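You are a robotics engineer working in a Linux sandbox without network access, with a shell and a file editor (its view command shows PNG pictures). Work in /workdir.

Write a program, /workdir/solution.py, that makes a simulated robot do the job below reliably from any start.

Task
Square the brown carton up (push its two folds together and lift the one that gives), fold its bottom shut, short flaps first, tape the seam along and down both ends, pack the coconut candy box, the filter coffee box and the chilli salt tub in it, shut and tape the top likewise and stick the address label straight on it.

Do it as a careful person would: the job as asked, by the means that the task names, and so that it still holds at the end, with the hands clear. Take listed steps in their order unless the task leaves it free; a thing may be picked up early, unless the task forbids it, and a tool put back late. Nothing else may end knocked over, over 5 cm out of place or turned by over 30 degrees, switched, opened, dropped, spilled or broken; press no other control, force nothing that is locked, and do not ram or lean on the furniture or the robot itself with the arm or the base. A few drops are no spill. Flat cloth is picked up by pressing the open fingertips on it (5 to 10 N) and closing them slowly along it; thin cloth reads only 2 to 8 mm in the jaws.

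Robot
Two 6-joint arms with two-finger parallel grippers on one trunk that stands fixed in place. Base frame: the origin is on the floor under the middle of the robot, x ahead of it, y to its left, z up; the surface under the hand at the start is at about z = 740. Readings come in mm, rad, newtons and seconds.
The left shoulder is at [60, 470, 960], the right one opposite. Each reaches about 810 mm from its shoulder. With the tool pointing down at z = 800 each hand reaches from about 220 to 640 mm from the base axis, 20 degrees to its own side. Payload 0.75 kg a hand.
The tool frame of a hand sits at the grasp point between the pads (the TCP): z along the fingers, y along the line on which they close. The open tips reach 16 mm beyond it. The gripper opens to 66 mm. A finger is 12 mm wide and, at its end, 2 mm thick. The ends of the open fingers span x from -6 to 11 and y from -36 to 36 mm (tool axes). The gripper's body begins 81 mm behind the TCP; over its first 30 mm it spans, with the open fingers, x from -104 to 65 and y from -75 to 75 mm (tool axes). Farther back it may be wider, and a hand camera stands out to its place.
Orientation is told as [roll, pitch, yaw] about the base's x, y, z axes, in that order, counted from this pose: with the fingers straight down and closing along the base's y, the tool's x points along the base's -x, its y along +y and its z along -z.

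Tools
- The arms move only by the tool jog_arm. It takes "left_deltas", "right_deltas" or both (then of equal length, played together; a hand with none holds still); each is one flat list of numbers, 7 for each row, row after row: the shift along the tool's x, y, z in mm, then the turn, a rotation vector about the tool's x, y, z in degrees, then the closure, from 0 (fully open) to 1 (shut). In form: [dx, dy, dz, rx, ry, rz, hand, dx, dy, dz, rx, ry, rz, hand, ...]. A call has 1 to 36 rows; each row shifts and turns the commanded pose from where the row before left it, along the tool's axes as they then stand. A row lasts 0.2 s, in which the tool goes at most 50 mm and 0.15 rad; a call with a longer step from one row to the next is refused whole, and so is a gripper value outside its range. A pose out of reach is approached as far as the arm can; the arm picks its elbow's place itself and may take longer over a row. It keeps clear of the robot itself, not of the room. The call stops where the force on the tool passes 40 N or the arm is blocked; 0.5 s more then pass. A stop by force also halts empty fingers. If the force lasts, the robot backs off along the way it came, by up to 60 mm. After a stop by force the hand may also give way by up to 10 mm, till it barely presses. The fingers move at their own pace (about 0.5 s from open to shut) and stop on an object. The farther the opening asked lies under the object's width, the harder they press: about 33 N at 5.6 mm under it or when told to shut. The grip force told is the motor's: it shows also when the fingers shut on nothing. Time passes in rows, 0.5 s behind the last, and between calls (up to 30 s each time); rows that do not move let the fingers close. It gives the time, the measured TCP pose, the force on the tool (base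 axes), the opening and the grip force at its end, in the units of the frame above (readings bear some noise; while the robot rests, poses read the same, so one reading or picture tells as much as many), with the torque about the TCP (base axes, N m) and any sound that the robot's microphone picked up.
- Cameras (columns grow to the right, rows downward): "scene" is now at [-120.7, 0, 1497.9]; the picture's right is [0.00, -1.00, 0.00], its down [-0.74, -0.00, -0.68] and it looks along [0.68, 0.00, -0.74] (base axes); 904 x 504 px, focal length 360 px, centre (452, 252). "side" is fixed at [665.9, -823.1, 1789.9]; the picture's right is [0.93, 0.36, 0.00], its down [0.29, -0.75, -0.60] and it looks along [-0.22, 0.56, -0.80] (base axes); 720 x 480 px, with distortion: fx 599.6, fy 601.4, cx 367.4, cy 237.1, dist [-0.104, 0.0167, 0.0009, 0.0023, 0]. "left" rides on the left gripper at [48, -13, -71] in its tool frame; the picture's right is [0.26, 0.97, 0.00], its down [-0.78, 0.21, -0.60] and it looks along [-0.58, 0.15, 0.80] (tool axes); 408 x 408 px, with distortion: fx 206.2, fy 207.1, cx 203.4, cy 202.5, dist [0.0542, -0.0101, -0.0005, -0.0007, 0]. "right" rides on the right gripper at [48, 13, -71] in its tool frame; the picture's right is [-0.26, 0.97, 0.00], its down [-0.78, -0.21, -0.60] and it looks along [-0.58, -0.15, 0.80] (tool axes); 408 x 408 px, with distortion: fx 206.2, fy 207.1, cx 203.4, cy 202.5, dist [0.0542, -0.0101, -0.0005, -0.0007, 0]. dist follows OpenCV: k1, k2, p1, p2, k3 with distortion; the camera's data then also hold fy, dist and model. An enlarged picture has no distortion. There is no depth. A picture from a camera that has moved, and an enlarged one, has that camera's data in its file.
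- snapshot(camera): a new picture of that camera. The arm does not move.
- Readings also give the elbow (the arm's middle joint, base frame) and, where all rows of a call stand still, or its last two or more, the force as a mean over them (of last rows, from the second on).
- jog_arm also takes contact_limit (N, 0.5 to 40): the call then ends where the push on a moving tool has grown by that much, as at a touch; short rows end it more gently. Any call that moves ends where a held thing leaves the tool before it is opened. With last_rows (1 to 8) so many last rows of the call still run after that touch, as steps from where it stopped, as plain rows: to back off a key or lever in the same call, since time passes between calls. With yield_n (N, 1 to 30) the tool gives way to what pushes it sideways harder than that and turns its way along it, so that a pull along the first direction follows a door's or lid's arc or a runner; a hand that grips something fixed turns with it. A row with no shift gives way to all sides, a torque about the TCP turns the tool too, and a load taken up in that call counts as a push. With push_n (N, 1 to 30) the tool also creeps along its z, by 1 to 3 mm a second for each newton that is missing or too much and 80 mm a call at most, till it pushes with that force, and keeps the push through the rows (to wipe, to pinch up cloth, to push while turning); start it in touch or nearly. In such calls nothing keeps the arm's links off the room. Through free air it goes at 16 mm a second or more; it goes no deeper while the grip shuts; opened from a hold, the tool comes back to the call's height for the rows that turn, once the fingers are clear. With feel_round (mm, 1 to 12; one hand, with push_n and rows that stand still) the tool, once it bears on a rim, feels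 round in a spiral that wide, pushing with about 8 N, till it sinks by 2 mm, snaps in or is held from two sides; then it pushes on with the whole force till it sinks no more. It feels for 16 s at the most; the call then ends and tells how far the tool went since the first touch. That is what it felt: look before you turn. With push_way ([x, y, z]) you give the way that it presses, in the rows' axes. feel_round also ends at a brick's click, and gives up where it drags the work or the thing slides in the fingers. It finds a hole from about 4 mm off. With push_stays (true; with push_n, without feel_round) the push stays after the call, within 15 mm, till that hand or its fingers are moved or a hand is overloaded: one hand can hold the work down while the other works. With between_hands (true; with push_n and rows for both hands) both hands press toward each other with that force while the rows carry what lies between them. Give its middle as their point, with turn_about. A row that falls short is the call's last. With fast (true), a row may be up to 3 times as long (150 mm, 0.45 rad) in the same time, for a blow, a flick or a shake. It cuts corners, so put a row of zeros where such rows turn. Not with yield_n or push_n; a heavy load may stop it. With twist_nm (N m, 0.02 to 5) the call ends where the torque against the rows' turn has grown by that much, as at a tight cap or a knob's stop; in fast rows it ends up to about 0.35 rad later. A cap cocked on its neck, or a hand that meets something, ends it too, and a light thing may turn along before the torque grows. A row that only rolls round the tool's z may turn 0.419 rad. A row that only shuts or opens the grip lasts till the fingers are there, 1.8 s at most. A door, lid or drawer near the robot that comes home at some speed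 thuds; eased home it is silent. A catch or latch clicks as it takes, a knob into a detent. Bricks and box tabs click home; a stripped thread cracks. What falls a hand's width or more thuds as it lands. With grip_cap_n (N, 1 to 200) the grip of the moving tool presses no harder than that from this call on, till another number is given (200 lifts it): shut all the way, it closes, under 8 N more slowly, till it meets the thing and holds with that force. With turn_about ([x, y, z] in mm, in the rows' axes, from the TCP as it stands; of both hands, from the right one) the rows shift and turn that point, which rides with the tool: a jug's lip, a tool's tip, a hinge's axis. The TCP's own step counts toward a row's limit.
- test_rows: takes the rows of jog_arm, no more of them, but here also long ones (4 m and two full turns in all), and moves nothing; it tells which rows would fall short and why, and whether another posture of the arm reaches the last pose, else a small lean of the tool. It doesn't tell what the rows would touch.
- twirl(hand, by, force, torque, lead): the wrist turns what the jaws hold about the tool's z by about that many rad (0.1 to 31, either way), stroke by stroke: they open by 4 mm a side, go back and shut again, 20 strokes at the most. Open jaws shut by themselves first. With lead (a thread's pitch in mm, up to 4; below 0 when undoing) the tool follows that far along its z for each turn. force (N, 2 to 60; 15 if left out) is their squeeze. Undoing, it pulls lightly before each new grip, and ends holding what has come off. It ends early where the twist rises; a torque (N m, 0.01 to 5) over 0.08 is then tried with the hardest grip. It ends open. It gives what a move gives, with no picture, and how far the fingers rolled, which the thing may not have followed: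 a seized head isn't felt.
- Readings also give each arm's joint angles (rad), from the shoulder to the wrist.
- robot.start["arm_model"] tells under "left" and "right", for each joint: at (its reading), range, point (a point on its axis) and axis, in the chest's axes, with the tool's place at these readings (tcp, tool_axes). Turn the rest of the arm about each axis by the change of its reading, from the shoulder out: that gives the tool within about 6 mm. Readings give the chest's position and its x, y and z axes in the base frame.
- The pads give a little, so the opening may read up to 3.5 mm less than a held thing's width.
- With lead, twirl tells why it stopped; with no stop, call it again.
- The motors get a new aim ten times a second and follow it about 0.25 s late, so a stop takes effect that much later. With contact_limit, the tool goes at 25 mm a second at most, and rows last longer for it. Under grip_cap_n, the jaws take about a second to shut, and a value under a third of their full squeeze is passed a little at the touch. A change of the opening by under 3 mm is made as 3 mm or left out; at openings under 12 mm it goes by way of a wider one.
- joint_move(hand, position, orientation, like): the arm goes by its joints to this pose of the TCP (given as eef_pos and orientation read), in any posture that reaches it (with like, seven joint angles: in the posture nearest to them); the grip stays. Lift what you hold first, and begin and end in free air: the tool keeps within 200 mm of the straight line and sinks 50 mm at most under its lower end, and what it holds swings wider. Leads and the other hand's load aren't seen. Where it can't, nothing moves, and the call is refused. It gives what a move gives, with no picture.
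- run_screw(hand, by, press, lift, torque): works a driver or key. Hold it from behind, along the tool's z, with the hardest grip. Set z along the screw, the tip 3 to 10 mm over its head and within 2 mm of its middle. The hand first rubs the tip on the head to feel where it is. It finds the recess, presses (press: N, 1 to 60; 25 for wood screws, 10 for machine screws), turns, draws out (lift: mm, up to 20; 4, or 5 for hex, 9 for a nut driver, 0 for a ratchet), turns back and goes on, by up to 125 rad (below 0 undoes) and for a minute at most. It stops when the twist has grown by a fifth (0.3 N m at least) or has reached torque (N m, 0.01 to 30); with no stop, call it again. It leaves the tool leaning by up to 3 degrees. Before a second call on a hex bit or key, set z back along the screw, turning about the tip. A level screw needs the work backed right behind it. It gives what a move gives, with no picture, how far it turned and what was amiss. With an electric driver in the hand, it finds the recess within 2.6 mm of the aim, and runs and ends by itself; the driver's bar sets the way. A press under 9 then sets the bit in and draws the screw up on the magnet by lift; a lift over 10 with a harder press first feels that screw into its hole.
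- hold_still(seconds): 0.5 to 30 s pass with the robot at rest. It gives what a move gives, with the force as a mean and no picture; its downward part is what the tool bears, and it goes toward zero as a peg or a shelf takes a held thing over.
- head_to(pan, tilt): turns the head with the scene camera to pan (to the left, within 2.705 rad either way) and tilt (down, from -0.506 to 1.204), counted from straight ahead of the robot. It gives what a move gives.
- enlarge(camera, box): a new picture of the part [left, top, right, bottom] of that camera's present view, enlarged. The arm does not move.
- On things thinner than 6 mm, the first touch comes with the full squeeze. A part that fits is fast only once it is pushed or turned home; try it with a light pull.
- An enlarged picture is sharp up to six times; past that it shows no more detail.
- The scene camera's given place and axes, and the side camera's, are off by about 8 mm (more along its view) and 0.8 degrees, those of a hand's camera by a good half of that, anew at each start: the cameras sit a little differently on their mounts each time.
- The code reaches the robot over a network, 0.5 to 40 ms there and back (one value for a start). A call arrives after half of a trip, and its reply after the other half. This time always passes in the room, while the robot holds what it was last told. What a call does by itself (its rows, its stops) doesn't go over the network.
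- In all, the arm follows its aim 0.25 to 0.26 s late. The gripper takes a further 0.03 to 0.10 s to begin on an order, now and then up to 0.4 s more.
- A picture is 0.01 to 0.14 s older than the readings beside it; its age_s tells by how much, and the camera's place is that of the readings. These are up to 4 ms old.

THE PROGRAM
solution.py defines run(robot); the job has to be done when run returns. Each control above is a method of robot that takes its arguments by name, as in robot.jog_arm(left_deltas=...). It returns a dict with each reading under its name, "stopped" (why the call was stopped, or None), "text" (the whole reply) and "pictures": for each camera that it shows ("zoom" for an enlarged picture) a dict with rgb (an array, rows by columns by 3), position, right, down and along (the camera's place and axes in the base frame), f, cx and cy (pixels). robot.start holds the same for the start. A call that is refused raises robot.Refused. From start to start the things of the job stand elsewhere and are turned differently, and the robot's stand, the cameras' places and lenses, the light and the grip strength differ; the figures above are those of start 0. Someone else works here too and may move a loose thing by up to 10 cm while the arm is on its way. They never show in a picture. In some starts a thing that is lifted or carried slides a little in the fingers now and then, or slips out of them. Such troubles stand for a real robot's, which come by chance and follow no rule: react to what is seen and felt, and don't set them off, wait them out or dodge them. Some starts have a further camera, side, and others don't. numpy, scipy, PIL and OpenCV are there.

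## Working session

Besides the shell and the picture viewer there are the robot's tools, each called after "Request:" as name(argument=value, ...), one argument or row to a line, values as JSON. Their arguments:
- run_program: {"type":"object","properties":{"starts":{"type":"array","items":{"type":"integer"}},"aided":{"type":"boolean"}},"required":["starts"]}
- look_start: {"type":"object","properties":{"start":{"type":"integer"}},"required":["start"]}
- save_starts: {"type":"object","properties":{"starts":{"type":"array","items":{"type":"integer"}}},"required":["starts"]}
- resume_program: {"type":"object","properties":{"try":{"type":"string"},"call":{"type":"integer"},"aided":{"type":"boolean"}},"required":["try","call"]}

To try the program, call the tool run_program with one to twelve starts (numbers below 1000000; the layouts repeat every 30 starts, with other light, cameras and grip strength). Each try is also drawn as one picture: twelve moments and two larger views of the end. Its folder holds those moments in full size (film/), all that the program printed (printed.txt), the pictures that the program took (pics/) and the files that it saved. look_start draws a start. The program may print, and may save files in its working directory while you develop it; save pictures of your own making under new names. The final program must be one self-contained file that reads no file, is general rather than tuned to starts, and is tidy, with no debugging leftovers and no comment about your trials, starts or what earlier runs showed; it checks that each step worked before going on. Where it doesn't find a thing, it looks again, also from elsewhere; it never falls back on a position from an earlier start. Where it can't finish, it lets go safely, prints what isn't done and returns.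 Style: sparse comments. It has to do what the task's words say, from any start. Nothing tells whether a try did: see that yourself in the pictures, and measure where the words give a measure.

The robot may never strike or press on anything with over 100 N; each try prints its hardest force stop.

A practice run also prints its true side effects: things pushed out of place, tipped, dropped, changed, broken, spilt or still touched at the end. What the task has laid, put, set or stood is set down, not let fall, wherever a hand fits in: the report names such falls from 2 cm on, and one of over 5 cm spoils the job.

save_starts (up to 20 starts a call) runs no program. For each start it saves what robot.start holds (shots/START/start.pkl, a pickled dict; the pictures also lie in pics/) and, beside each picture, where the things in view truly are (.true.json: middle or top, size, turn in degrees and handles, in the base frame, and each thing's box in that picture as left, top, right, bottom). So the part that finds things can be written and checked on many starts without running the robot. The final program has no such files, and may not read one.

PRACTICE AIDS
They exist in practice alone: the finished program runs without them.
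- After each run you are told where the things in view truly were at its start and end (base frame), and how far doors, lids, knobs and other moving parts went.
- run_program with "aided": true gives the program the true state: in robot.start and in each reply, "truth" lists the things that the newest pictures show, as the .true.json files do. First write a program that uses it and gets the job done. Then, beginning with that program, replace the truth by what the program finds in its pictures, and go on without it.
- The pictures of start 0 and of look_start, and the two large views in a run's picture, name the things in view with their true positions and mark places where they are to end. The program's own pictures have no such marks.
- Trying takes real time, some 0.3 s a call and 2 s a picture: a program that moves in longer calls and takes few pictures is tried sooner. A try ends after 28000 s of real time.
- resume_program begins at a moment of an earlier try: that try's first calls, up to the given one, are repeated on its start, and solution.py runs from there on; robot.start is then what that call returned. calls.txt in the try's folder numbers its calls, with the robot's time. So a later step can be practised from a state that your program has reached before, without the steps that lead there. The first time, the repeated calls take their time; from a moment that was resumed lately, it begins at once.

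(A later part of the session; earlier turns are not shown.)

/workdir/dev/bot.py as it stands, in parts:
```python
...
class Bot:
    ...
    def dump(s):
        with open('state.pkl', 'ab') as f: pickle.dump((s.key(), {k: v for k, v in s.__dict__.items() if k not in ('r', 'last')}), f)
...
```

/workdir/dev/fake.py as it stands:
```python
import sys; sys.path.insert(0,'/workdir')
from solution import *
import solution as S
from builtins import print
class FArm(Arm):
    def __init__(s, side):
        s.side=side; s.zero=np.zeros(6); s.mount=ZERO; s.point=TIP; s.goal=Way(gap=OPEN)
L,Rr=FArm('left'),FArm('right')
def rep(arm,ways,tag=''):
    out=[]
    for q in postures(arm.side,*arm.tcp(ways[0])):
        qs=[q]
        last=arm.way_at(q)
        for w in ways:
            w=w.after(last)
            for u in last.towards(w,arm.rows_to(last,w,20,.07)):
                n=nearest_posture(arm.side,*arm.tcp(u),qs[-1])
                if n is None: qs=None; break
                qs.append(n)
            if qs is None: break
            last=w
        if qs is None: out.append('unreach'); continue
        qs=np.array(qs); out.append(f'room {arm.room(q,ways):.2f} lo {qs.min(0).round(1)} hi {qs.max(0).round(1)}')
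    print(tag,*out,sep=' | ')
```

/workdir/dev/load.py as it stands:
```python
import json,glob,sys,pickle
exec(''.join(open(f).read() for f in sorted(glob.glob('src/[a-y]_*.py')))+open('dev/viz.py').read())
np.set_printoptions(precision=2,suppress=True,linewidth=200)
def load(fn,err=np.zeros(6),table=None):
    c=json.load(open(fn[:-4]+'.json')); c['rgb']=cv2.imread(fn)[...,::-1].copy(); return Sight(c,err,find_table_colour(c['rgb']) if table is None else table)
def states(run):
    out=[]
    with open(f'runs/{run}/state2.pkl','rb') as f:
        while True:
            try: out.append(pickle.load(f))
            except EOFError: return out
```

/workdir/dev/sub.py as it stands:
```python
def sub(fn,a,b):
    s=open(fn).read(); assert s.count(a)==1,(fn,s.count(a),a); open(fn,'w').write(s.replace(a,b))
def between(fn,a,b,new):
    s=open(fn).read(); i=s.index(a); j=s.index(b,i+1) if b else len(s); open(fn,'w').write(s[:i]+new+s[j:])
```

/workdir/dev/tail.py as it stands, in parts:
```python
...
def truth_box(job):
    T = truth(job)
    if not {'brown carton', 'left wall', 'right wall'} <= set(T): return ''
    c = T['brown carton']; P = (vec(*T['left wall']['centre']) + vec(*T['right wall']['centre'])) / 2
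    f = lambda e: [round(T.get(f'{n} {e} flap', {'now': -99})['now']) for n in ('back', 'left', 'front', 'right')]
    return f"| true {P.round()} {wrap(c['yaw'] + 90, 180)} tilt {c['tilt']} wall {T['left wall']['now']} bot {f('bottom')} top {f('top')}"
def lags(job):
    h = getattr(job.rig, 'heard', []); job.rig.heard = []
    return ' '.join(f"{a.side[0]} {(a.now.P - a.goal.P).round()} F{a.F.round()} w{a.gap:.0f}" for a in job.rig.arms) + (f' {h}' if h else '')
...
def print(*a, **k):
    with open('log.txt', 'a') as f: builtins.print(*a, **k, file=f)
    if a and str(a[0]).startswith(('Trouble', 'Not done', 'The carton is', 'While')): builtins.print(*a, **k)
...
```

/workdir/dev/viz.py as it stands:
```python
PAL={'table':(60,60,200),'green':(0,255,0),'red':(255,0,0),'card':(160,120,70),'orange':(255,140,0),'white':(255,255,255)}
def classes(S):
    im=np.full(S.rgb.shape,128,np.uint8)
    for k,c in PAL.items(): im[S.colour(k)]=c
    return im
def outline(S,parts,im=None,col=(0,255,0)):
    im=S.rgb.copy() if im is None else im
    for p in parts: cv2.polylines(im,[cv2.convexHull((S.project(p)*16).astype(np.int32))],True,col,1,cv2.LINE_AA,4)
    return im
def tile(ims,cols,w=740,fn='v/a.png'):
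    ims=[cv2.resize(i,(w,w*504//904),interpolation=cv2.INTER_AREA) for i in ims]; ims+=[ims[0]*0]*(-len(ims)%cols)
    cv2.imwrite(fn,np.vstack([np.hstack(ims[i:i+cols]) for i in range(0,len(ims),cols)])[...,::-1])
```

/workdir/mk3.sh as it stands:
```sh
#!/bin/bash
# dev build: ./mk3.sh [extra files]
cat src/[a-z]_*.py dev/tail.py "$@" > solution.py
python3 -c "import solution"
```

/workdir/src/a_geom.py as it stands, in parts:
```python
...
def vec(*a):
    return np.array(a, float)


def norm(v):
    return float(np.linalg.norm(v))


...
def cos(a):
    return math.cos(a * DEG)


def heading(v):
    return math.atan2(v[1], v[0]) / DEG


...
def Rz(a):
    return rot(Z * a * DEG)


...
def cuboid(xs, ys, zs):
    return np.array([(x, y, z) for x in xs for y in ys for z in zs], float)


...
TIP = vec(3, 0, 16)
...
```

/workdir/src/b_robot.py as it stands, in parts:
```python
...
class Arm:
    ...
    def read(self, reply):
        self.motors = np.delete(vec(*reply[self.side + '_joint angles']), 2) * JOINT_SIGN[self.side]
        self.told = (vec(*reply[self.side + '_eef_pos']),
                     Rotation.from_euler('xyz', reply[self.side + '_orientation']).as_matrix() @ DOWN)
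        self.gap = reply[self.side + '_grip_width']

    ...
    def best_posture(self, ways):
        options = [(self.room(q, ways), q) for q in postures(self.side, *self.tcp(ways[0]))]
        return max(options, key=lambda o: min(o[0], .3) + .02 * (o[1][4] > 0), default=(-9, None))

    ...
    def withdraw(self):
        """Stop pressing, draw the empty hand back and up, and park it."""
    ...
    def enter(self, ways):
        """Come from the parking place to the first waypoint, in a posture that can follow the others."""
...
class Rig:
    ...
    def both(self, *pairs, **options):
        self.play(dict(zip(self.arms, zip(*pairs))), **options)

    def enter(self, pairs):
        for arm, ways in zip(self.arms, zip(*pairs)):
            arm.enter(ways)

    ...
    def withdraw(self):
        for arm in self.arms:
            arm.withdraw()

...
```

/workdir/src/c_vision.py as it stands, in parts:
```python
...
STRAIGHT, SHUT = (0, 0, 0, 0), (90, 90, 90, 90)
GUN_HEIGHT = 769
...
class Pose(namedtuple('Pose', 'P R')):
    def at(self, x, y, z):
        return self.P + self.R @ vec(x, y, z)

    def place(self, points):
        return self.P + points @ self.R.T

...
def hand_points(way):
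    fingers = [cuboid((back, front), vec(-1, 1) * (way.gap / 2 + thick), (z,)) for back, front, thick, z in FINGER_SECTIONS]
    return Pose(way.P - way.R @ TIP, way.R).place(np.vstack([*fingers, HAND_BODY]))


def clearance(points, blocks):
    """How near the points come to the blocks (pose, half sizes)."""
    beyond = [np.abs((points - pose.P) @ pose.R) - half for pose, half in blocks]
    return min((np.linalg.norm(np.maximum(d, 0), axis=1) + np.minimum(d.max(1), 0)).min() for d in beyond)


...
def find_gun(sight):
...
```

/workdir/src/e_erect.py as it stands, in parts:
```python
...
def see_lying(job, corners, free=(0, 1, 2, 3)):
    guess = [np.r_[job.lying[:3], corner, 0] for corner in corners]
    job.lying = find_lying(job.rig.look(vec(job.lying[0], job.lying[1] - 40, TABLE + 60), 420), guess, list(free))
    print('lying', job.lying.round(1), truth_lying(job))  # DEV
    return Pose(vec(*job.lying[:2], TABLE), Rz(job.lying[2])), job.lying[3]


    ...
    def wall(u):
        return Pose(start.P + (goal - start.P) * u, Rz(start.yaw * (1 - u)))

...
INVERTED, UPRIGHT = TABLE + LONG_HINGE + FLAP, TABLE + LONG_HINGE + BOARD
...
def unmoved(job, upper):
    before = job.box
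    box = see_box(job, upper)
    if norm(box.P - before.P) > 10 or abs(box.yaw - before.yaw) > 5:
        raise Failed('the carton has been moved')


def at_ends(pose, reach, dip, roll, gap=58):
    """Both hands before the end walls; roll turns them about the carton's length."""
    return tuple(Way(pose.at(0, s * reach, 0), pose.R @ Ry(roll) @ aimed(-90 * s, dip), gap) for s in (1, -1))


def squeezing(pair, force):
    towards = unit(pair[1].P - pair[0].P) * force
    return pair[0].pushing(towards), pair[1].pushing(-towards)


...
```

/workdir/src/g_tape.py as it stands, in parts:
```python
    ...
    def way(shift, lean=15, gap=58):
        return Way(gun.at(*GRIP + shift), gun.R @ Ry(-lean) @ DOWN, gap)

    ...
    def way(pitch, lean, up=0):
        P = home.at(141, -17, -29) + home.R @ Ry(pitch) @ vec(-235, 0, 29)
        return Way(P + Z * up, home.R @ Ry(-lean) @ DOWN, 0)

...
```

```bash
cd /workdir && python3 - <<'E'
import json
for fn in ('shots/3/pics/000_scene.true.json','shots/17/pics/000_scene.true.json','shots/103/pics/000_side.true.json'):
    t=json.load(open(fn)); t=t if isinstance(t,list) else t.get('things',t)
    print([x['name'] for x in t])
E
```

```text
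['brown carton', 'coconut candy box', 'brown carton inside', 'filter coffee box', 'chilli salt tub', 'address label', 'brown carton left bottom flap', 'brown carton front bottom flap', 'brown carton left wall', 'brown carton back bottom flap', 'brown carton left top flap', 'label feeder', 'brown carton front top flap', 'brown carton back wall', 'brown carton right bottom flap', 'brown carton right wall']
['brown carton', 'coconut candy box', 'brown carton inside', 'filter coffee box', 'chilli salt tub', 'address label', 'brown carton left wall', 'brown carton left bottom flap', 'brown carton front bottom flap', 'brown carton left top flap', 'brown carton front top flap', 'brown carton back wall', 'brown carton back bottom flap', 'brown carton back top flap', 'label feeder', 'red tape gun']
['brown carton', 'coconut candy box', 'brown carton inside', 'filter coffee box', 'chilli salt tub', 'address label', 'label feeder', 'brown carton left wall', 'brown carton left top flap', 'brown carton front top flap', 'brown carton back wall', 'brown carton back top flap', 'brown carton left bottom flap', 'brown carton front bottom flap', 'brown carton back bottom flap', 'leaflet']
```

```bash
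cd /workdir && cat > /tmp/t5.py <<'E'
exec(open('dev/load.py').read())
G={}
for i in range(30):
    r=None
    for s in (i,i+90,i+120):
        for cam in ('scene','side'):
            fn=f'shots/{s}/pics/000_{cam}.png'
            if r is None and glob.glob(fn):
                try:
                    g=find_gun(load(fn)); r=(g.P[0].round(),g.P[1].round(),round(heading(g.R[:,0])),s,cam)
                except Exception as e: pass
    print(i,r); G[i]=r
pickle.dump(G,open('dev/guns.pkl','wb'))
E
python3 /tmp/t5.py
```

```text
0 (np.float64(430.0), np.float64(-503.0), 33, 0, 'scene')
1 (np.float64(422.0), np.float64(-534.0), 10, 1, 'scene')
2 (np.float64(458.0), np.float64(-515.0), 33, 2, 'scene')
3 (np.float64(543.0), np.float64(-439.0), 4, 3, 'scene')
4 (np.float64(493.0), np.float64(-492.0), -4, 4, 'scene')
5 (np.float64(505.0), np.float64(-522.0), -15, 5, 'scene')
6 (np.float64(503.0), np.float64(-440.0), 6, 6, 'scene')
7 (np.float64(468.0), np.float64(-553.0), 4, 7, 'scene')
8 (np.float64(485.0), np.float64(-486.0), 9, 8, 'scene')
9 (np.float64(454.0), np.float64(-506.0), 13, 9, 'scene')
10 (np.float64(483.0), np.float64(-491.0), 10, 10, 'scene')
11 (np.float64(612.0), np.float64(-533.0), 2, 11, 'scene')
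12 (np.float64(409.0), np.float64(-526.0), 10, 12, 'scene')
13 (np.float64(411.0), np.float64(-547.0), 28, 13, 'scene')
14 (np.float64(412.0), np.float64(-511.0), 11, 14, 'scene')
15 (np.float64(489.0), np.float64(-494.0), 7, 15, 'scene')
16 (np.float64(476.0), np.float64(-529.0), 10, 16, 'scene')
17 (np.float64(512.0), np.float64(-499.0), 28, 17, 'scene')
18 (np.float64(485.0), np.float64(-458.0), 10, 18, 'scene')
19 (np.float64(404.0), np.float64(-505.0), 13, 19, 'scene')
20 (np.float64(548.0), np.float64(-461.0), 10, 20, 'scene')
21 (np.float64(456.0), np.float64(-535.0), 10, 21, 'scene')
22 (np.float64(481.0), np.float64(-535.0), 11, 22, 'scene')
23 (np.float64(467.0), np.float64(-495.0), 9, 23, 'scene')
24 (np.float64(498.0), np.float64(-434.0), 2, 24, 'scene')
25 (np.float64(476.0), np.float64(-513.0), -17, 25, 'scene')
26 (np.float64(496.0), np.float64(-544.0), 9, 26, 'scene')
27 (np.float64(559.0), np.float64(-538.0), -15, 27, 'scene')
28 (np.float64(501.0), np.float64(-466.0), 3, 28, 'scene')
29 (np.float64(513.0), np.float64(-491.0), 16, 29, 'scene')
```

```bash
cd /workdir && cat > /tmp/t4.py <<'E'
exec(open('dev/fake.py').read())
import pickle
G=pickle.load(open('dev/guns.pkl','rb'))
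def dense(way):
    B=np.vstack([cuboid((-37,-10,20),range(-75,76,15),(-75,-86,-97)),cuboid((-100,-70),(-22,0,22),(-94,)),cuboid((-113,60),(-22,0,22),(-117,)),cuboid((60,),(-10,10),(-72,-82,-92)),cuboid((-73,),(-22,22),(-136,)),cuboid((-35,35),(-35,35),(-140,-170,-200))])
    return np.vstack([hand_points(way),Pose(way.P - way.R @ TIP, way.R).place(B)])
for i,g in G.items():
    gun=Pose(vec(g[0],g[1],GUN_HEIGHT),Rz(g[2]))
    blocks=[(Pose(gun.at(-88,-17,0),gun.R),vec(65,11,16)),(Pose(gun.at(60,-25,0),gun.R),vec(95,36,26))]+[(Pose(gun.at(35,9,0),Rz(a)),vec(54,22,26)) for a in (0,45,90,135)]
    x=365 if i not in (11,) else 410
    c=lambda ws: round(min(clearance(dense(w[1]),blocks) for w in ws))
    st=[c([at_ends(Pose(vec(x+10,-225,740+z),np.eye(3)),r,5,-90) for r in (112,130,145)]) for z in (123,127)]
    t0=[c([at_ends(Pose(vec(x,-235,861),np.eye(3)),r,d,180) for r in (112,130,140)]) for d in (-7,-12)]
    t1=c([at_ends(Pose(vec(x,-235,800),np.eye(3)),r,13,0) for r in (112,125)]+[at_ends(Pose(vec(x,-235,816),np.eye(3)),112,7,0)])
    print(i,g[:3],st,t0,t1)
E
python3 /tmp/t4.py | sed 's/np.float64//g'
```

```text
0 ((430.0), (-503.0), 33) [16, 16] [8, 7] 3
1 ((422.0), (-534.0), 10) [23, 23] [8, 0] 8
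2 ((458.0), (-515.0), 33) [43, 45] [34, 33] 9
3 ((543.0), (-439.0), 4) [8, 10] [5, 5] 10
4 ((493.0), (-492.0), -4) [7, 9] [-8, -10] -10
5 ((505.0), (-522.0), -15) [8, 10] [-8, -10] -11
6 ((503.0), (-440.0), 6) [3, 7] [-10, -2] -9
7 ((468.0), (-553.0), 4) [43, 47] [35, 35] 26
8 ((485.0), (-486.0), 9) [24, 25] [-9, -10] 5
9 ((454.0), (-506.0), 13) [40, 40] [6, -2] 10
10 ((483.0), (-491.0), 10) [31, 31] [-7, -10] 11
11 ((612.0), (-533.0), 2) [49, 53] [35, 31] 28
12 ((409.0), (-526.0), 10) [7, 7] [-2, -10] 1
13 ((411.0), (-547.0), 28) [13, 13] [-3, -3] -2
14 ((412.0), (-511.0), 11) [8, 8] [-9, -9] 2
15 ((489.0), (-494.0), 7) [29, 30] [-9, -8] 10
16 ((476.0), (-529.0), 10) [43, 47] [25, 21] 25
17 ((512.0), (-499.0), 28) [43, 47] [38, 38] 26
18 ((485.0), (-458.0), 10) [3, 7] [-11, -6] -8
19 ((404.0), (-505.0), 13) [-1, -1] [-15, -15] -5
20 ((548.0), (-461.0), 10) [19, 20] [11, 11] 12
21 ((456.0), (-535.0), 10) [42, 45] [26, 24] 19
22 ((481.0), (-535.0), 11) [43, 47] [31, 30] 26
23 ((467.0), (-495.0), 9) [30, 31] [-7, -10] 11
24 ((498.0), (-434.0), 2) [3, 7] [2, 9] -11
25 ((476.0), (-513.0), -17) [3, 7] [-11, -9] -10
26 ((496.0), (-544.0), 9) [43, 47] [37, 38] 26
27 ((559.0), (-538.0), -15) [34, 35] [18, 17] 20
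28 ((501.0), (-466.0), 3) [3, 7] [-9, -2] -11
29 ((513.0), (-491.0), 16) [43, 47] [12, 4] 21
```

```bash
cd /workdir && python3 - <<'E'
exec(open('dev/sub.py').read())
f='src/e_erect.py'
between(f,"    start = wall.at(0, -123 * cos(corner), 123)","    if norm(see_lying(job, (corner,))[0].P",'''    start = wall.at(0, -127 * cos(corner), 127)
    end = vec(job.work[0] + 44, job.work[1], INVERTED)

    def held(u, reach=112, up=0, skew=5):
        return at_ends(Pose(start + (end - start) * u + Z * up, Rz(wall.yaw * (1 - u))), reach, skew, 90 * u - 90)

    carry = [held(0, up=60)] + [held(u, up=90) for u in np.linspace(0, 1, 7)[1:]]
    rig.withdraw()
    rig.enter([held(0, 170, 110, 18), held(0, 140)] + carry + [held(1, 170, 40)])
''')
f='src/g_tape.py'
between(f,"    def held(u, z, reach=112, dip=0):","    job.box, job.folded",'''    def held(u, z, dip, reach=112):
        P = start.P + (end - start.P) * u
        return at_ends(Pose(vec(*P[:2], z), Rz(start.yaw * (1 - u))), reach, dip, 180 - 180 * u)

    carry = [held(0, first + 30, -8)] + [held(u, high, 14 * u - 7) for u in np.linspace(0, 1, 13)[1:-1]] + [held(1, INVERTED, 7)]
    away = held(1, last + 70, 30, 190)
    rig.enter([held(0, high, -20, 190), held(0, first, -20, 140)] + carry + [held(1, last, 30), away])
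    unmoved(job, SHUT)
    rig.both(held(0, first + 10, -20, 150), held(0, first, -20, 130))
    rig.both(held(0, first, -20), squeezing(held(0, first, -20), 16), step=10, hold=1)
    print('squeeze', lags(job), truth_box(job))  # DEV
    rig.both(squeezing(carry[0], 16), step=10)  # DEV
    print('lifted', lags(job), truth_box(job))  # DEV
    rig.both(*[squeezing(pair, 16) for pair in carry], step=20, turn=.1)
    print('rolled', lags(job), truth_box(job))  # DEV
    rig.both(squeezing(held(1, last + 32, 13), 16), squeezing(held(1, last + 12, 23), 16), step=12, hold=1)  # DEV
    print('low', lags(job), truth_box(job))  # DEV
    rig.both(squeezing(held(1, last - 4, 30), 16), step=12, hold=1)
    print('down', lags(job), truth_box(job))  # DEV
    rig.both(held(1, last - 2, 30), held(1, last + 2, 30, 125), step=8)
    rig.both(away)
''')
E
./mk3.sh; cat > /tmp/t3.py <<'E'
exec(open('dev/fake.py').read())
for x in (365,410):
  for y in (-215,-235,-260):
    start=vec(x+10,y,867); end=vec(x+44,-235,INVERTED)
    held=lambda u,reach=112,up=0,skew=5: at_ends(Pose(start+(end-start)*u+Z*up,np.eye(3)),reach,skew,90*u-90)
    ps=[held(0,170,110,18),held(0,140),held(0)]+[held(0,up=60)]+[held(u,up=90) for u in np.linspace(0,1,7)[1:]]+[held(1),held(1,170,40)]
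    o=[round(float(a.best_posture(w)[0]),2) for a,w in zip((L,Rr),zip(*ps))]
    first, high, last = INVERTED - 10, INVERTED + 45, UPRIGHT + 10
    s=vec(x,y,0); e=vec(x,-235,0)
    def held(u,z,dip,reach=112):
        P=s+(e-s)*u
        return at_ends(Pose(vec(*P[:2],z),np.eye(3)),reach,dip,180-180*u)
    carry = [held(0, first + 30, -8)] + [held(u, high, 14 * u - 7) for u in np.linspace(0, 1, 13)[1:-1]] + [held(1, INVERTED, 7)]
    ps=[held(0, high, -20, 190), held(0, first, -20, 140)] + carry + [held(1, last, 30), held(1, last + 70, 30, 190)]
    print(x,y,o,[round(float(a.best_posture(w)[0]),2) for a,w in zip((L,Rr),zip(*ps))])
E
python3 /tmp/t3.py
```

```text
365 -215 [0.25, 0.11] [0.32, 0.26]
365 -235 [0.25, 0.11] [0.32, 0.26]
365 -260 [0.23, 0.11] [0.32, 0.26]
410 -215 [0.15, 0.1] [0.23, 0.37]
410 -235 [0.15, 0.1] [0.23, 0.37]
410 -260 [0.15, 0.1] [0.23, 0.37]
```

Request:
run_program(
  starts=[0,26,11,127,19,18],
  aided=true,
)

```text
start 0: the program ran to its end; ended at 367 s after 332 calls; force stops 0; side effects: parcel back bottom is still touched; parcel front bottom is still touched; parcel gun is still touched; picture: runs/072_start0/film.png
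truly, at the start (base frame, mm): brown carton middle [382.0, -109.0, 742.0], turned -57.0 degrees; coconut candy box middle [323.0, 93.0, 757.0], turned 1.0 degrees; brown carton inside top [345.0, -133.0, 823.0], turned -57.0 degrees; filter coffee box middle [441.0, 300.0, 760.0], turned -16.0 degrees; chilli salt tub middle [332.0, 209.0, 763.0], turned -111.0 degrees; address label middle [472.0, 144.0, 815.0], turned -115.0 degrees; brown carton left wall middle [366.0, -84.0, 748.0], turned to 2.0 degrees (shut 90.0, open 0.0); brown carton left top flap middle [440.0, -37.0, 748.0], turned to 0.0 degrees (shut 90.0, open 0.0); brown carton left bottom flap middle [292.0, -131.0, 748.0], turned to 0.0 degrees (shut 90.0, open 0.0); brown carton front top flap middle [459.0, -60.0, 742.0], turned to 0.0 degrees (shut 90.0, open 0.0); brown carton front bottom flap middle [305.0, -158.0, 742.0], turned to 0.0 degrees (shut 90.0, open 0.0); brown carton back wall middle [468.0, -244.0, 751.0], turned to 178.0 degrees (shut 90.0, open 0.0); brown carton back top flap middle [545.0, -195.0, 751.0], turned to 0.0 degrees (shut 90.0, open 0.0); brown carton back bottom flap middle [391.0, -293.0, 751.0], turned to 0.0 degrees (shut 90.0, open 0.0); brown carton right wall middle [484.0, -269.0, 745.0], turned to 2.0 degrees (shut 90.0, open 0.0); brown carton right top flap middle [558.0, -222.0, 745.0], turned to -0.0 degrees (shut 90.0, open 0.0)
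truly, at the end (base frame, mm): brown carton middle [272.0, -236.0, 871.0], turned -86.0 degrees; coconut candy box middle [323.0, 93.0, 757.0], turned 1.0 degrees; brown carton inside top [354.0, -231.0, 916.0], turned -86.0 degrees; filter coffee box middle [441.0, 300.0, 760.0], turned -16.0 degrees; chilli salt tub middle [332.0, 209.0, 763.0], turned -111.0 degrees; address label middle [472.0, 144.0, 815.0], turned -115.0 degrees; brown carton left bottom flap middle [350.0, -158.0, 918.0], turned to 90.0 degrees (shut 90.0, open 0.0); brown carton left wall middle [347.0, -117.0, 871.0], turned to 91.1 degrees (shut 90.0, open 0.0); brown carton back bottom flap middle [395.0, -224.0, 922.0], turned to 90.3 degrees (shut 90.0, open 0.0); brown carton front bottom flap middle [313.0, -233.0, 922.0], turned to 90.3 degrees (shut 90.0, open 0.0); red tape gun middle [403.0, -496.0, 1125.0], turned 95.0 degrees; brown carton back wall middle [435.0, -222.0, 871.0], turned to 88.9 degrees (shut 90.0, open 0.0); brown carton left top flap middle [347.0, -117.0, 784.0], turned to 0.2 degrees (shut 90.0, open 0.0); brown carton right bottom flap middle [358.0, -300.0, 918.0], turned to 90.9 degrees (shut 90.0, open 0.0); brown carton back top flap middle [435.0, -222.0, 780.0], turned to 1.3 degrees (shut 90.0, open 0.0); brown carton front top flap middle [272.0, -236.0, 780.0], turned to 0.0 degrees (shut 90.0, open 0.0)
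truly, parts that move: brown carton left wall turns from 90 (shut) to 0 (open) degrees: 2 at the start, 2 to 135 on the way, 91.1 at the end; brown carton left top flap turns from 90 (shut) to 0 (open) degrees: 0 at the start, 0 to 0.2 on the way, 0.2 at the end; brown carton left bottom flap turns from 90 (shut) to 0 (open) degrees: 0 at the start, 0 to 105.9 on the way, 90 at the end; brown carton front top flap turns from 90 (shut) to 0 (open) degrees: 0 at the start, -0.2 to 0.9 on the way, 0 at the end; brown carton front bottom flap turns from 90 (shut) to 0 (open) degrees: 0 at the start, -1.4 to 90.3 on the way, 90.3 at the end; brown carton back wall turns from 90 (shut) to 0 (open) degrees: 178 at the start, 45 to 178 on the way, 88.9 at the end; brown carton back top flap turns from 90 (shut) to 0 (open) degrees: 0 at the start, 0 to 1.4 on the way, 1.3 at the end; brown carton back bottom flap turns from 90 (shut) to 0 (open) degrees: 0 at the start, -1.4 to 90.4 on the way, 90.3 at the end
Trouble squaring the carton up: the carton is not square.
Trouble taping the bottom: the left arm cannot reach [308 -217 950].
While letting go: the right arm cannot reach [392 -519 1048]
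While letting go: the right arm cannot reach [392 -519 1048]
While letting go: the right arm cannot reach [392 -519 1048]
Trouble taping the bottom: the tape gun is not seen.
While letting go: the right arm cannot reach [392 -519 1048]
While letting go: the right arm cannot reach [392 -519 1048]
While letting go: the right arm cannot reach [392 -519 1048]
Trouble taping the bottom: the tape gun is not seen.
While letting go: the right arm cannot reach [392 -519 1048]
While letting go: the right arm cannot reach [392 -519 1048]
While letting go: the right arm cannot reach [392 -519 1048]
Trouble taping the bottom: the tape gun is not seen.
While letting go: the right arm cannot reach [392 -519 1048]
While letting go: the right arm cannot reach [392 -519 1048]
While letting go: the right arm cannot reach [392 -519 1048]
Trouble taping the bottom: the tape gun is not seen.
While letting go: the right arm cannot reach [392 -519 1048]
While letting go: the right arm cannot reach [392 -519 1048]
While letting go: the right arm cannot reach [392 -519 1048]
Trouble taping the bottom: the tape gun is not seen.
While letting go: the right arm cannot reach [392 -519 1048]
While letting go: the right arm cannot reach [392 -519 1048]
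While letting go: the right arm cannot reach [392 -519 1048]
Not done: taping the bottom, turning the carton upright, packing the goods, folding the top shut, taping the top, sticking the label on.

start 26: the program ran to its end; ended at 209 s after 190 calls; force stops 1, the hardest at 40 N; side effects: none; picture: runs/072_start26/film.png
truly, at the start (base frame, mm): coconut candy box middle [573.0, 41.0, 757.0], turned 162.0 degrees; brown carton inside top [405.0, -120.0, 823.0], turned -90.0 degrees; filter coffee box middle [383.0, 49.0, 760.0], turned -111.0 degrees; chilli salt tub middle [466.0, 280.0, 763.0], turned 131.0 degrees; address label middle [555.0, 160.0, 815.0], turned -90.0 degrees; brown carton back bottom flap middle [359.0, -280.0, 751.0], turned to 0.0 degrees (shut 90.0, open 0.0); brown carton front bottom flap middle [359.0, -120.0, 742.0], turned to 0.0 degrees (shut 90.0, open 0.0); brown carton left bottom flap middle [363.0, -90.0, 748.0], turned to 0.0 degrees (shut 90.0, open 0.0); brown carton back wall middle [450.0, -280.0, 751.0], turned to 178.0 degrees (shut 90.0, open 0.0); brown carton left wall middle [450.0, -90.0, 748.0], turned to 2.0 degrees (shut 90.0, open 0.0); brown carton right bottom flap middle [363.0, -310.0, 745.0], turned to -0.0 degrees (shut 90.0, open 0.0); brown carton right wall middle [450.0, -310.0, 745.0], turned to 2.0 degrees (shut 90.0, open 0.0); brown carton back top flap middle [541.0, -280.0, 751.0], turned to 0.0 degrees (shut 90.0, open 0.0); brown carton front top flap middle [541.0, -120.0, 742.0], turned to 0.0 degrees (shut 90.0, open 0.0); brown carton left top flap middle [537.0, -90.0, 748.0], turned to 0.0 degrees (shut 90.0, open 0.0); brown carton right top flap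 middle [538.0, -310.0, 745.0], turned to -0.0 degrees (shut 90.0, open 0.0)
truly, at the end (base frame, mm): brown carton middle [392.0, -283.0, 742.0], turned -87.0 degrees; coconut candy box middle [573.0, 41.0, 757.0], turned 162.0 degrees; brown carton inside top [348.0, -285.0, 823.0], turned -87.0 degrees; filter coffee box middle [396.0, -110.0, 760.0], turned -91.0 degrees; chilli salt tub middle [466.0, 280.0, 763.0], turned 131.0 degrees; address label middle [555.0, 160.0, 815.0], turned -90.0 degrees; brown carton back bottom flap middle [308.0, -438.0, 799.0], turned to 0.1 degrees (shut 90.0, open 0.0); brown carton back wall middle [399.0, -434.0, 799.0], turned to 160.4 degrees (shut 90.0, open 0.0); brown carton back top flap middle [490.0, -430.0, 799.0], turned to 0.2 degrees (shut 90.0, open 0.0); brown carton right bottom flap middle [313.0, -473.0, 769.0], turned to 0.0 degrees (shut 90.0, open 0.0); brown carton left bottom flap middle [303.0, -252.0, 772.0], turned to 0.0 degrees (shut 90.0, open 0.0); brown carton right wall middle [401.0, -469.0, 769.0], turned to 19.6 degrees (shut 90.0, open 0.0); brown carton left wall middle [391.0, -248.0, 772.0], turned to 19.6 degrees (shut 90.0, open 0.0); brown carton front bottom flap middle [301.0, -288.0, 742.0], turned to 0.7 degrees (shut 90.0, open 0.0); brown carton right top flap middle [488.0, -465.0, 769.0], turned to 0.1 degrees (shut 90.0, open 0.0); brown carton left top flap middle [478.0, -244.0, 772.0], turned to 0.0 degrees (shut 90.0, open 0.0)
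truly, parts that move: brown carton back bottom flap turns from 90 (shut) to 0 (open) degrees: 0 at the start, 0 to 0.1 on the way, 0.1 at the end; brown carton front bottom flap turns from 90 (shut) to 0 (open) degrees: 0 at the start, 0 to 0.7 on the way, 0.7 at the end; brown carton left bottom flap turns from 90 (shut) to 0 (open) degrees: 0 at the start, 0 to 0 on the way, 0 at the end; brown carton back wall turns from 90 (shut) to 0 (open) degrees: 178 at the start, 86.6 to 178 on the way, 160.4 at the end; brown carton left wall turns from 90 (shut) to 0 (open) degrees: 2 at the start, 2 to 93.4 on the way, 19.6 at the end; brown carton right bottom flap turns from 90 (shut) to 0 (open) degrees: -0 at the start, -0 to -0 on the way, 0 at the end; brown carton right wall turns from 90 (shut) to 0 (open) degrees: 2 at the start, 2 to 93.4 on the way, 19.6 at the end; brown carton back top flap turns from 90 (shut) to 0 (open) degrees: 0 at the start, 0 to 0.2 on the way, 0.2 at the end
Trouble squaring the carton up: the carton is not seen lying on the table.
Trouble squaring the carton up: stopped in row 3 (left hand): the force on the tool passed its limit at 40 N (the readings are from after the stop); the commanded pose is now the measured one.
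Trouble squaring the carton up: the carton is not square.
Trouble squaring the carton up: the left arm has no way through [[385.0, -133.0, 870.0], [385.0, -148.0, 750.0], [387.0, -175.0, 742.0], [387.0, -175.0, 742.0], [387.0, -176.0, 746.0], [375.0, -131.0, 749.0], [375.0, -130.0, 754.0], [375.0, -127.0, 760.0]].
Trouble squaring the carton up: the left arm has no way through [[385.0, -133.0, 870.0], [386.0, -148.0, 750.0], [387.0, -175.0, 742.0], [387.0, -175.0, 742.0], [387.0, -176.0, 746.0], [375.0, -131.0, 749.0], [375.0, -130.0, 754.0], [375.0, -127.0, 760.0]].
Not done: squaring the carton up, standing it bottom up, folding the bottom shut, taping the bottom, turning the carton upright, packing the goods, folding the top shut, taping the top, sticking the label on.

start 11: the program ran to its end; ended at 127 s after 142 calls; force stops 0; side effects: none; picture: runs/072_start11/film.png
truly, at the start (base frame, mm): brown carton middle [447.0, -99.0, 742.0], turned -83.0 degrees; coconut candy box middle [392.0, 90.0, 757.0], turned -6.0 degrees; brown carton inside top [402.0, -104.0, 823.0], turned -83.0 degrees; filter coffee box middle [498.0, 270.0, 760.0], turned -174.0 degrees; chilli salt tub middle [526.0, 96.0, 763.0], turned -132.0 degrees; address label middle [658.0, 167.0, 815.0], turned -79.0 degrees; brown carton back bottom flap middle [376.0, -269.0, 751.0], turned to 0.0 degrees (shut 90.0, open 0.0); brown carton front bottom flap middle [356.0, -110.0, 742.0], turned to 0.0 degrees (shut 90.0, open 0.0); brown carton back wall middle [467.0, -257.0, 751.0], turned to 178.0 degrees (shut 90.0, open 0.0); brown carton left bottom flap middle [356.0, -80.0, 748.0], turned to 0.0 degrees (shut 90.0, open 0.0); brown carton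 left wall middle [443.0, -69.0, 748.0], turned to 2.0 degrees (shut 90.0, open 0.0); brown carton back top flap middle [557.0, -246.0, 751.0], turned to 0.0 degrees (shut 90.0, open 0.0); brown carton front top flap middle [537.0, -87.0, 742.0], turned to 0.0 degrees (shut 90.0, open 0.0); brown carton left top flap middle [530.0, -58.0, 748.0], turned to 0.0 degrees (shut 90.0, open 0.0); leaflet middle [764.0, -168.0, 873.0], turned -91.0 degrees
truly, at the end (base frame, mm): brown carton middle [418.0, -121.0, 742.0], turned -89.0 degrees; coconut candy box middle [392.0, 90.0, 757.0], turned -6.0 degrees; brown carton inside top [374.0, -122.0, 823.0], turned -89.0 degrees; filter coffee box middle [498.0, 270.0, 760.0], turned -174.0 degrees; chilli salt tub middle [526.0, 96.0, 763.0], turned -132.0 degrees; address label middle [658.0, 167.0, 815.0], turned -79.0 degrees; brown carton back wall middle [420.0, -271.0, 801.0], turned to 159.7 degrees (shut 90.0, open 0.0); brown carton back top flap middle [512.0, -270.0, 801.0], turned to 0.0 degrees (shut 90.0, open 0.0); brown carton right wall middle [421.0, -307.0, 770.0], turned to 20.3 degrees (shut 90.0, open 0.0); brown carton back bottom flap middle [329.0, -272.0, 801.0], turned to 0.0 degrees (shut 90.0, open 0.0); brown carton right top flap middle [508.0, -305.0, 770.0], turned to -0.0 degrees (shut 90.0, open 0.0); brown carton right bottom flap middle [333.0, -308.0, 770.0], turned to -0.0 degrees (shut 90.0, open 0.0); red tape gun middle [576.0, -530.0, 769.0], turned 2.0 degrees; brown carton left wall middle [418.0, -85.0, 773.0], turned to 20.3 degrees (shut 90.0, open 0.0); brown carton front top flap middle [510.0, -120.0, 742.0], turned to 0.0 degrees (shut 90.0, open 0.0); brown carton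 left top flap middle [505.0, -84.0, 773.0], turned to -0.0 degrees (shut 90.0, open 0.0)
truly, parts that move: brown carton back bottom flap turns from 90 (shut) to 0 (open) degrees: 0 at the start, 0 to 0 on the way, 0 at the end; brown carton front bottom flap turns from 90 (shut) to 0 (open) degrees: 0 at the start, 0 to 0 on the way, 0 at the end; brown carton back wall turns from 90 (shut) to 0 (open) degrees: 178 at the start, 110.1 to 178 on the way, 159.7 at the end; brown carton left bottom flap turns from 90 (shut) to 0 (open) degrees: 0 at the start, 0 to 0 on the way, 0 at the end; brown carton left wall turns from 90 (shut) to 0 (open) degrees: 2 at the start, 2 to 69.9 on the way, 20.3 at the end; brown carton back top flap turns from 90 (shut) to 0 (open) degrees: 0 at the start, 0 to 0 on the way, 0 at the end; brown carton front top flap turns from 90 (shut) to 0 (open) degrees: 0 at the start, 0 to 0 on the way, 0 at the end; brown carton left top flap turns from 90 (shut) to 0 (open) degrees: 0 at the start, 0 to 0 on the way, -0 at the end
Trouble squaring the carton up: the left arm cannot reach [417 -103 748].
Trouble squaring the carton up: the left arm has no way through [[417.0, 28.0, 870.0], [417.0, 13.0, 750.0], [417.0, -14.0, 742.0], [417.0, -13.0, 742.0], [417.0, -15.0, 746.0], [417.0, -131.0, 749.0], [417.0, -130.0, 754.0], [417.0, -127.0, 760.0]].
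Trouble squaring the carton up: the left arm has no way through [[417.0, 28.0, 870.0], [417.0, 13.0, 750.0], [417.0, -14.0, 742.0], [417.0, -13.0, 742.0], [417.0, -15.0, 746.0], [417.0, -131.0, 749.0], [417.0, -130.0, 754.0], [417.0, -127.0, 760.0]].
Trouble squaring the carton up: the left arm has no way through [[416.0, 28.0, 870.0], [417.0, 13.0, 750.0], [417.0, -15.0, 742.0], [417.0, -14.0, 742.0], [417.0, -15.0, 746.0], [417.0, -131.0, 749.0], [417.0, -130.0, 754.0], [417.0, -127.0, 760.0]].
Trouble squaring the carton up: the left arm has no way through [[416.0, 28.0, 870.0], [417.0, 13.0, 750.0], [417.0, -15.0, 742.0], [417.0, -14.0, 742.0], [417.0, -15.0, 746.0], [417.0, -131.0, 749.0], [417.0, -130.0, 754.0], [417.0, -127.0, 760.0]].
Not done: squaring the carton up, standing it bottom up, folding the bottom shut, taping the bottom, turning the carton upright, packing the goods, folding the top shut, taping the top, sticking the label on.

start 127: the program ran to its end; ended at 446 s after 387 calls; force stops 1, the hardest at 41 N; side effects: none; picture: runs/072_start127/film.png
truly, at the start (base frame, mm): brown carton middle [347.0, -118.0, 742.0], turned -95.0 degrees; coconut candy box middle [360.0, 51.0, 757.0], turned -9.0 degrees; brown carton inside top [303.0, -114.0, 823.0], turned -95.0 degrees; filter coffee box middle [319.0, 148.0, 760.0], turned -3.0 degrees; chilli salt tub middle [326.0, 280.0, 763.0], turned 38.0 degrees; address label middle [495.0, 152.0, 815.0], turned -95.0 degrees; brown carton left wall middle [350.0, -88.0, 748.0], turned to 2.0 degrees (shut 90.0, open 0.0); brown carton left bottom flap middle [263.0, -80.0, 748.0], turned to 0.0 degrees (shut 90.0, open 0.0); brown carton front bottom flap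 middle [256.0, -110.0, 742.0], turned to 0.0 degrees (shut 90.0, open 0.0); brown carton left top flap middle [437.0, -95.0, 748.0], turned to 0.0 degrees (shut 90.0, open 0.0); brown carton front top flap middle [438.0, -126.0, 742.0], turned to 0.0 degrees (shut 90.0, open 0.0); brown carton back wall middle [333.0, -277.0, 751.0], turned to 178.0 degrees (shut 90.0, open 0.0); brown carton back bottom flap middle [242.0, -269.0, 751.0], turned to 0.0 degrees (shut 90.0, open 0.0); brown carton back top flap middle [424.0, -285.0, 751.0], turned to 0.0 degrees (shut 90.0, open 0.0); label feeder middle [521.0, 150.0, 777.0], turned -95.0 degrees; brown carton right wall middle [331.0, -307.0, 745.0], turned to 2.0 degrees (shut 90.0, open 0.0)
truly, at the end (base frame, mm): brown carton middle [384.0, 5.0, 742.0], turned -92.0 degrees; coconut candy box middle [359.0, 143.0, 757.0], turned 1.0 degrees; brown carton inside top [340.0, 6.0, 824.0], turned -92.0 degrees; filter coffee box middle [319.0, 193.0, 760.0], turned 1.0 degrees; chilli salt tub middle [326.0, 280.0, 763.0], turned 38.0 degrees; address label middle [501.0, 169.0, 815.0], turned -95.0 degrees; red tape gun middle [456.0, -538.0, 769.0], turned 4.0 degrees; brown carton right bottom flap middle [290.0, -177.0, 773.0], turned to -0.0 degrees (shut 90.0, open 0.0); brown carton back bottom flap middle [288.0, -139.0, 808.0], turned to 0.1 degrees (shut 90.0, open 0.0); brown carton right wall middle [378.0, -180.0, 773.0], turned to 22.9 degrees (shut 90.0, open 0.0); label feeder middle [527.0, 167.0, 777.0], turned -95.0 degrees; brown carton back wall middle [379.0, -143.0, 808.0], turned to 157.1 degrees (shut 90.0, open 0.0); brown carton right top flap middle [465.0, -183.0, 773.0], turned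 to 0.0 degrees (shut 90.0, open 0.0); brown carton back top flap middle [470.0, -146.0, 808.0], turned to 0.1 degrees (shut 90.0, open 0.0)
truly, parts that move: brown carton left wall turns from 90 (shut) to 0 (open) degrees: 2 at the start, 2 to 96.1 on the way, 22.9 at the end; brown carton left bottom flap turns from 90 (shut) to 0 (open) degrees: 0 at the start, 0 to 0.7 on the way, 0.7 at the end; brown carton front bottom flap turns from 90 (shut) to 0 (open) degrees: 0 at the start, 0 to 0.5 on the way, 0.5 at the end; brown carton left top flap turns from 90 (shut) to 0 (open) degrees: 0 at the start, 0 to 2.8 on the way, 1.4 at the end; brown carton front top flap turns from 90 (shut) to 0 (open) degrees: 0 at the start, -0.6 to 0.3 on the way, -0.2 at the end; brown carton back wall turns from 90 (shut) to 0 (open) degrees: 178 at the start, 83.9 to 178 on the way, 157.1 at the end; brown carton back bottom flap turns from 90 (shut) to 0 (open) degrees: 0 at the start, 0 to 0.1 on the way, 0.1 at the end; brown carton back top flap turns from 90 (shut) to 0 (open) degrees: 0 at the start, 0 to 0.1 on the way, 0.1 at the end
Trouble squaring the carton up: the carton is not square.
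Trouble standing it bottom up: stopped in row 7 (right hand): the force on the tool passed its limit at 41 N (the readings are from after the stop); the commanded pose is now the measured one.
Trouble folding the bottom shut: the right arm has no way through [[467.0, -44.0, 1043.0], [447.0, -43.0, 989.0], [423.0, -41.0, 988.0], [406.0, -40.0, 987.0], [382.0, -39.0, 971.0], [372.0, -38.0, 948.0], [373.0, -38.0, 925.0]].
Trouble folding the bottom shut: the right arm has no way through [[467.0, -44.0, 1043.0], [447.0, -43.0, 989.0], [422.0, -42.0, 988.0], [405.0, -41.0, 987.0], [382.0, -40.0, 971.0], [372.0, -39.0, 948.0], [372.0, -39.0, 925.0]].
Trouble folding the bottom shut: the right arm has no way through [[466.0, -44.0, 1043.0], [446.0, -43.0, 989.0], [421.0, -42.0, 988.0], [404.0, -41.0, 987.0], [381.0, -40.0, 971.0], [371.0, -39.0, 948.0], [371.0, -39.0, 925.0]].
Trouble folding the bottom shut: the right arm has no way through [[467.0, -43.0, 1043.0], [448.0, -42.0, 989.0], [423.0, -40.0, 988.0], [406.0, -39.0, 987.0], [383.0, -38.0, 971.0], [373.0, -37.0, 948.0], [373.0, -37.0, 925.0]].
Not done: folding the bottom shut, taping the bottom, turning the carton upright, packing the goods, folding the top shut, taping the top, sticking the label on.

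start 19: the program ran to its end; ended at 100 s after 109 calls; force stops 0; side effects: none; picture: runs/072_start19/film.png
truly, at the start (base frame, mm): brown carton middle [357.0, -113.0, 742.0], turned -100.0 degrees; coconut candy box middle [553.0, 45.0, 757.0], turned -179.0 degrees; brown carton inside top [313.0, -106.0, 823.0], turned -100.0 degrees; filter coffee box middle [340.0, 293.0, 760.0], turned -140.0 degrees; chilli salt tub middle [398.0, 83.0, 763.0], turned -168.0 degrees; address label middle [559.0, 162.0, 815.0], turned -78.0 degrees; brown carton left wall middle [362.0, -83.0, 748.0], turned to 2.0 degrees (shut 90.0, open 0.0); brown carton left bottom flap middle [276.0, -69.0, 748.0], turned to 0.0 degrees (shut 90.0, open 0.0); brown carton front bottom flap middle [267.0, -98.0, 742.0], turned to 0.0 degrees (shut 90.0, open 0.0); brown carton left top flap middle [448.0, -98.0, 748.0], turned to 0.0 degrees (shut 90.0, open 0.0); brown carton front top flap middle [447.0, -128.0, 742.0], turned to 0.0 degrees (shut 90.0, open 0.0); brown carton back wall middle [330.0, -271.0, 751.0], turned to 178.0 degrees (shut 90.0, open 0.0); brown carton back bottom flap middle [240.0, -255.0, 751.0], turned to 0.0 degrees (shut 90.0, open 0.0); brown carton back top flap middle [420.0, -286.0, 751.0], turned to 0.0 degrees (shut 90.0, open 0.0); label feeder middle [585.0, 167.0, 777.0], turned -78.0 degrees
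truly, at the end (base frame, mm): brown carton middle [357.0, -113.0, 742.0], turned -100.0 degrees; coconut candy box middle [553.0, 45.0, 757.0], turned -179.0 degrees; brown carton inside top [313.0, -106.0, 823.0], turned -100.0 degrees; filter coffee box middle [340.0, 293.0, 760.0], turned -140.0 degrees; chilli salt tub middle [398.0, 83.0, 763.0], turned -168.0 degrees; address label middle [559.0, 162.0, 815.0], turned -78.0 degrees; red tape gun middle [426.0, -510.0, 769.0], turned 14.0 degrees; brown carton right top flap middle [411.0, -315.0, 745.0], turned to -0.0 degrees (shut 90.0, open 0.0); brown carton back top flap middle [420.0, -286.0, 751.0], turned to 0.0 degrees (shut 90.0, open 0.0); brown carton back wall middle [330.0, -271.0, 751.0], turned to 178.0 degrees (shut 90.0, open 0.0); label feeder middle [585.0, 167.0, 777.0], turned -78.0 degrees; brown carton back bottom flap middle [240.0, -255.0, 751.0], turned to 0.0 degrees (shut 90.0, open 0.0); leaflet middle [784.0, -283.0, 873.0], turned -92.0 degrees; brown carton front top flap middle [447.0, -128.0, 742.0], turned to 0.0 degrees (shut 90.0, open 0.0)
truly, parts that move: brown carton left wall turns from 90 (shut) to 0 (open) degrees: 2 at the start, 2 to 2 on the way, 2 at the end; brown carton left bottom flap turns from 90 (shut) to 0 (open) degrees: 0 at the start, 0 to 0 on the way, 0 at the end; brown carton front bottom flap turns from 90 (shut) to 0 (open) degrees: 0 at the start, 0 to 0 on the way, 0 at the end; brown carton left top flap turns from 90 (shut) to 0 (open) degrees: 0 at the start, 0 to 0 on the way, 0 at the end; brown carton front top flap turns from 90 (shut) to 0 (open) degrees: 0 at the start, 0 to 0 on the way, 0 at the end; brown carton back wall turns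 from 90 (shut) to 0 (open) degrees: 178 at the start, 178 to 178 on the way, 178 at the end; brown carton back bottom flap turns from 90 (shut) to 0 (open) degrees: 0 at the start, 0 to 0 on the way, 0 at the end; brown carton back top flap turns from 90 (shut) to 0 (open) degrees: 0 at the start, 0 to 0 on the way, 0 at the end
Trouble squaring the carton up: the right arm has no way through [[321.0, -337.0, 870.0], [321.0, -337.0, 785.0], [321.0, -337.0, 748.0], [335.0, -342.0, 748.0], [348.0, -347.0, 748.0], [362.0, -351.0, 748.0], [375.0, -355.0, 748.0]].
Trouble squaring the carton up: the right arm has no way through [[321.0, -337.0, 870.0], [321.0, -337.0, 785.0], [321.0, -337.0, 748.0], [335.0, -342.0, 748.0], [348.0, -347.0, 748.0], [361.0, -351.0, 748.0], [375.0, -355.0, 748.0]].
Trouble squaring the carton up: the right arm has no way through [[321.0, -337.0, 870.0], [321.0, -337.0, 785.0], [321.0, -337.0, 748.0], [335.0, -342.0, 748.0], [348.0, -347.0, 748.0], [362.0, -351.0, 748.0], [375.0, -355.0, 748.0]].
Trouble squaring the carton up: the right arm has no way through [[321.0, -337.0, 870.0], [321.0, -337.0, 785.0], [321.0, -337.0, 748.0], [335.0, -342.0, 748.0], [348.0, -347.0, 748.0], [362.0, -351.0, 748.0], [375.0, -355.0, 748.0]].
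Trouble squaring the carton up: the right arm has no way through [[321.0, -337.0, 870.0], [321.0, -337.0, 785.0], [321.0, -337.0, 748.0], [335.0, -342.0, 748.0], [348.0, -347.0, 748.0], [361.0, -351.0, 748.0], [375.0, -355.0, 748.0]].
Not done: squaring the carton up, standing it bottom up, folding the bottom shut, taping the bottom, turning the carton upright, packing the goods, folding the top shut, taping the top, sticking the label on.

start 18: the program ran to its end; ended at 299 s after 242 calls; force stops 1, the hardest at 40 N; side effects: none; picture: runs/072_start18/film.png
truly, at the start (base frame, mm): brown carton middle [450.0, -20.0, 742.0], turned -90.0 degrees; coconut candy box middle [326.0, 271.0, 757.0], turned -58.0 degrees; brown carton inside top [405.0, -20.0, 823.0], turned -90.0 degrees; filter coffee box middle [436.0, 320.0, 760.0], turned 79.0 degrees; chilli salt tub middle [445.0, 226.0, 763.0], turned -90.0 degrees; address label middle [555.0, 260.0, 815.0], turned -90.0 degrees; brown carton left bottom flap middle [363.0, 10.0, 748.0], turned to 0.0 degrees (shut 90.0, open 0.0); brown carton front bottom flap middle [359.0, -20.0, 742.0], turned to 0.0 degrees (shut 90.0, open 0.0); brown carton left wall middle [450.0, 10.0, 748.0], turned to 2.0 degrees (shut 90.0, open 0.0); brown carton back bottom flap middle [359.0, -180.0, 751.0], turned to 0.0 degrees (shut 90.0, open 0.0); label feeder middle [581.0, 260.0, 777.0], turned -90.0 degrees; brown carton back wall middle [450.0, -180.0, 751.0], turned to 178.0 degrees (shut 90.0, open 0.0); brown carton right bottom flap middle [363.0, -210.0, 745.0], turned to -0.0 degrees (shut 90.0, open 0.0); brown carton left top flap middle [537.0, 10.0, 748.0], turned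 to 0.0 degrees (shut 90.0, open 0.0); brown carton front top flap middle [541.0, -20.0, 742.0], turned to 0.0 degrees (shut 90.0, open 0.0); brown carton right wall middle [450.0, -210.0, 745.0], turned to 2.0 degrees (shut 90.0, open 0.0)
truly, at the end (base frame, mm): brown carton middle [378.0, -21.0, 742.0], turned -90.0 degrees; coconut candy box middle [326.0, 271.0, 757.0], turned -58.0 degrees; brown carton inside top [333.0, -22.0, 823.0], turned -90.0 degrees; filter coffee box middle [436.0, 320.0, 760.0], turned 79.0 degrees; chilli salt tub middle [445.0, 226.0, 763.0], turned -90.0 degrees; address label middle [555.0, 260.0, 815.0], turned -90.0 degrees; brown carton back wall middle [379.0, -145.0, 847.0], turned to 140.6 degrees (shut 90.0, open 0.0); brown carton back bottom flap middle [287.0, -145.0, 847.0], turned to 0.5 degrees (shut 90.0, open 0.0); brown carton right wall middle [379.0, -194.0, 793.0], turned to 39.4 degrees (shut 90.0, open 0.0); brown carton right bottom flap middle [291.0, -194.0, 793.0], turned to 1.0 degrees (shut 90.0, open 0.0); label feeder middle [581.0, 260.0, 777.0], turned -90.0 degrees; red tape gun middle [469.0, -436.0, 769.0], turned 10.0 degrees; brown carton back top flap middle [470.0, -144.0, 847.0], turned to 0.4 degrees (shut 90.0, open 0.0); brown carton right top flap middle [466.0, -193.0, 794.0], turned to 1.3 degrees (shut 90.0, open 0.0); brown carton left top flap middle [465.0, 28.0, 796.0], turned to 0.1 degrees (shut 90.0, open 0.0)
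truly, parts that move: brown carton left bottom flap turns from 90 (shut) to 0 (open) degrees: 0 at the start, 0 to 0.3 on the way, 0.3 at the end; brown carton front bottom flap turns from 90 (shut) to 0 (open) degrees: 0 at the start, 0 to 1.1 on the way, 0.6 at the end; brown carton left wall turns from 90 (shut) to 0 (open) degrees: 2 at the start, 2 to 97.1 on the way, 39.4 at the end; brown carton back bottom flap turns from 90 (shut) to 0 (open) degrees: 0 at the start, 0 to 0.5 on the way, 0.5 at the end; brown carton back wall turns from 90 (shut) to 0 (open) degrees: 178 at the start, 82.9 to 178 on the way, 140.6 at the end; brown carton right bottom flap turns from 90 (shut) to 0 (open) degrees: -0 at the start, -0 to 1.2 on the way, 1 at the end; brown carton left top flap turns from 90 (shut) to 0 (open) degrees: 0 at the start, 0 to 0.1 on the way, 0.1 at the end; brown carton front top flap turns from 90 (shut) to 0 (open) degrees: 0 at the start, 0 to 1.2 on the way, 0.5 at the end
Trouble squaring the carton up: stopped in row 2 (left hand): the force on the tool passed its limit at 40 N (the readings are from after the stop); the commanded pose is now the measured one.
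Trouble squaring the carton up: the carton is not square.
Trouble squaring the carton up: the carton is not square.
Trouble squaring the carton up: the carton is not seen lying on the table.
Trouble squaring the carton up: the carton is not seen lying on the table.
Not done: squaring the carton up, standing it bottom up, folding the bottom shut, taping the bottom, turning the carton upright, packing the goods, folding the top shut, taping the top, sticking the label on.
```

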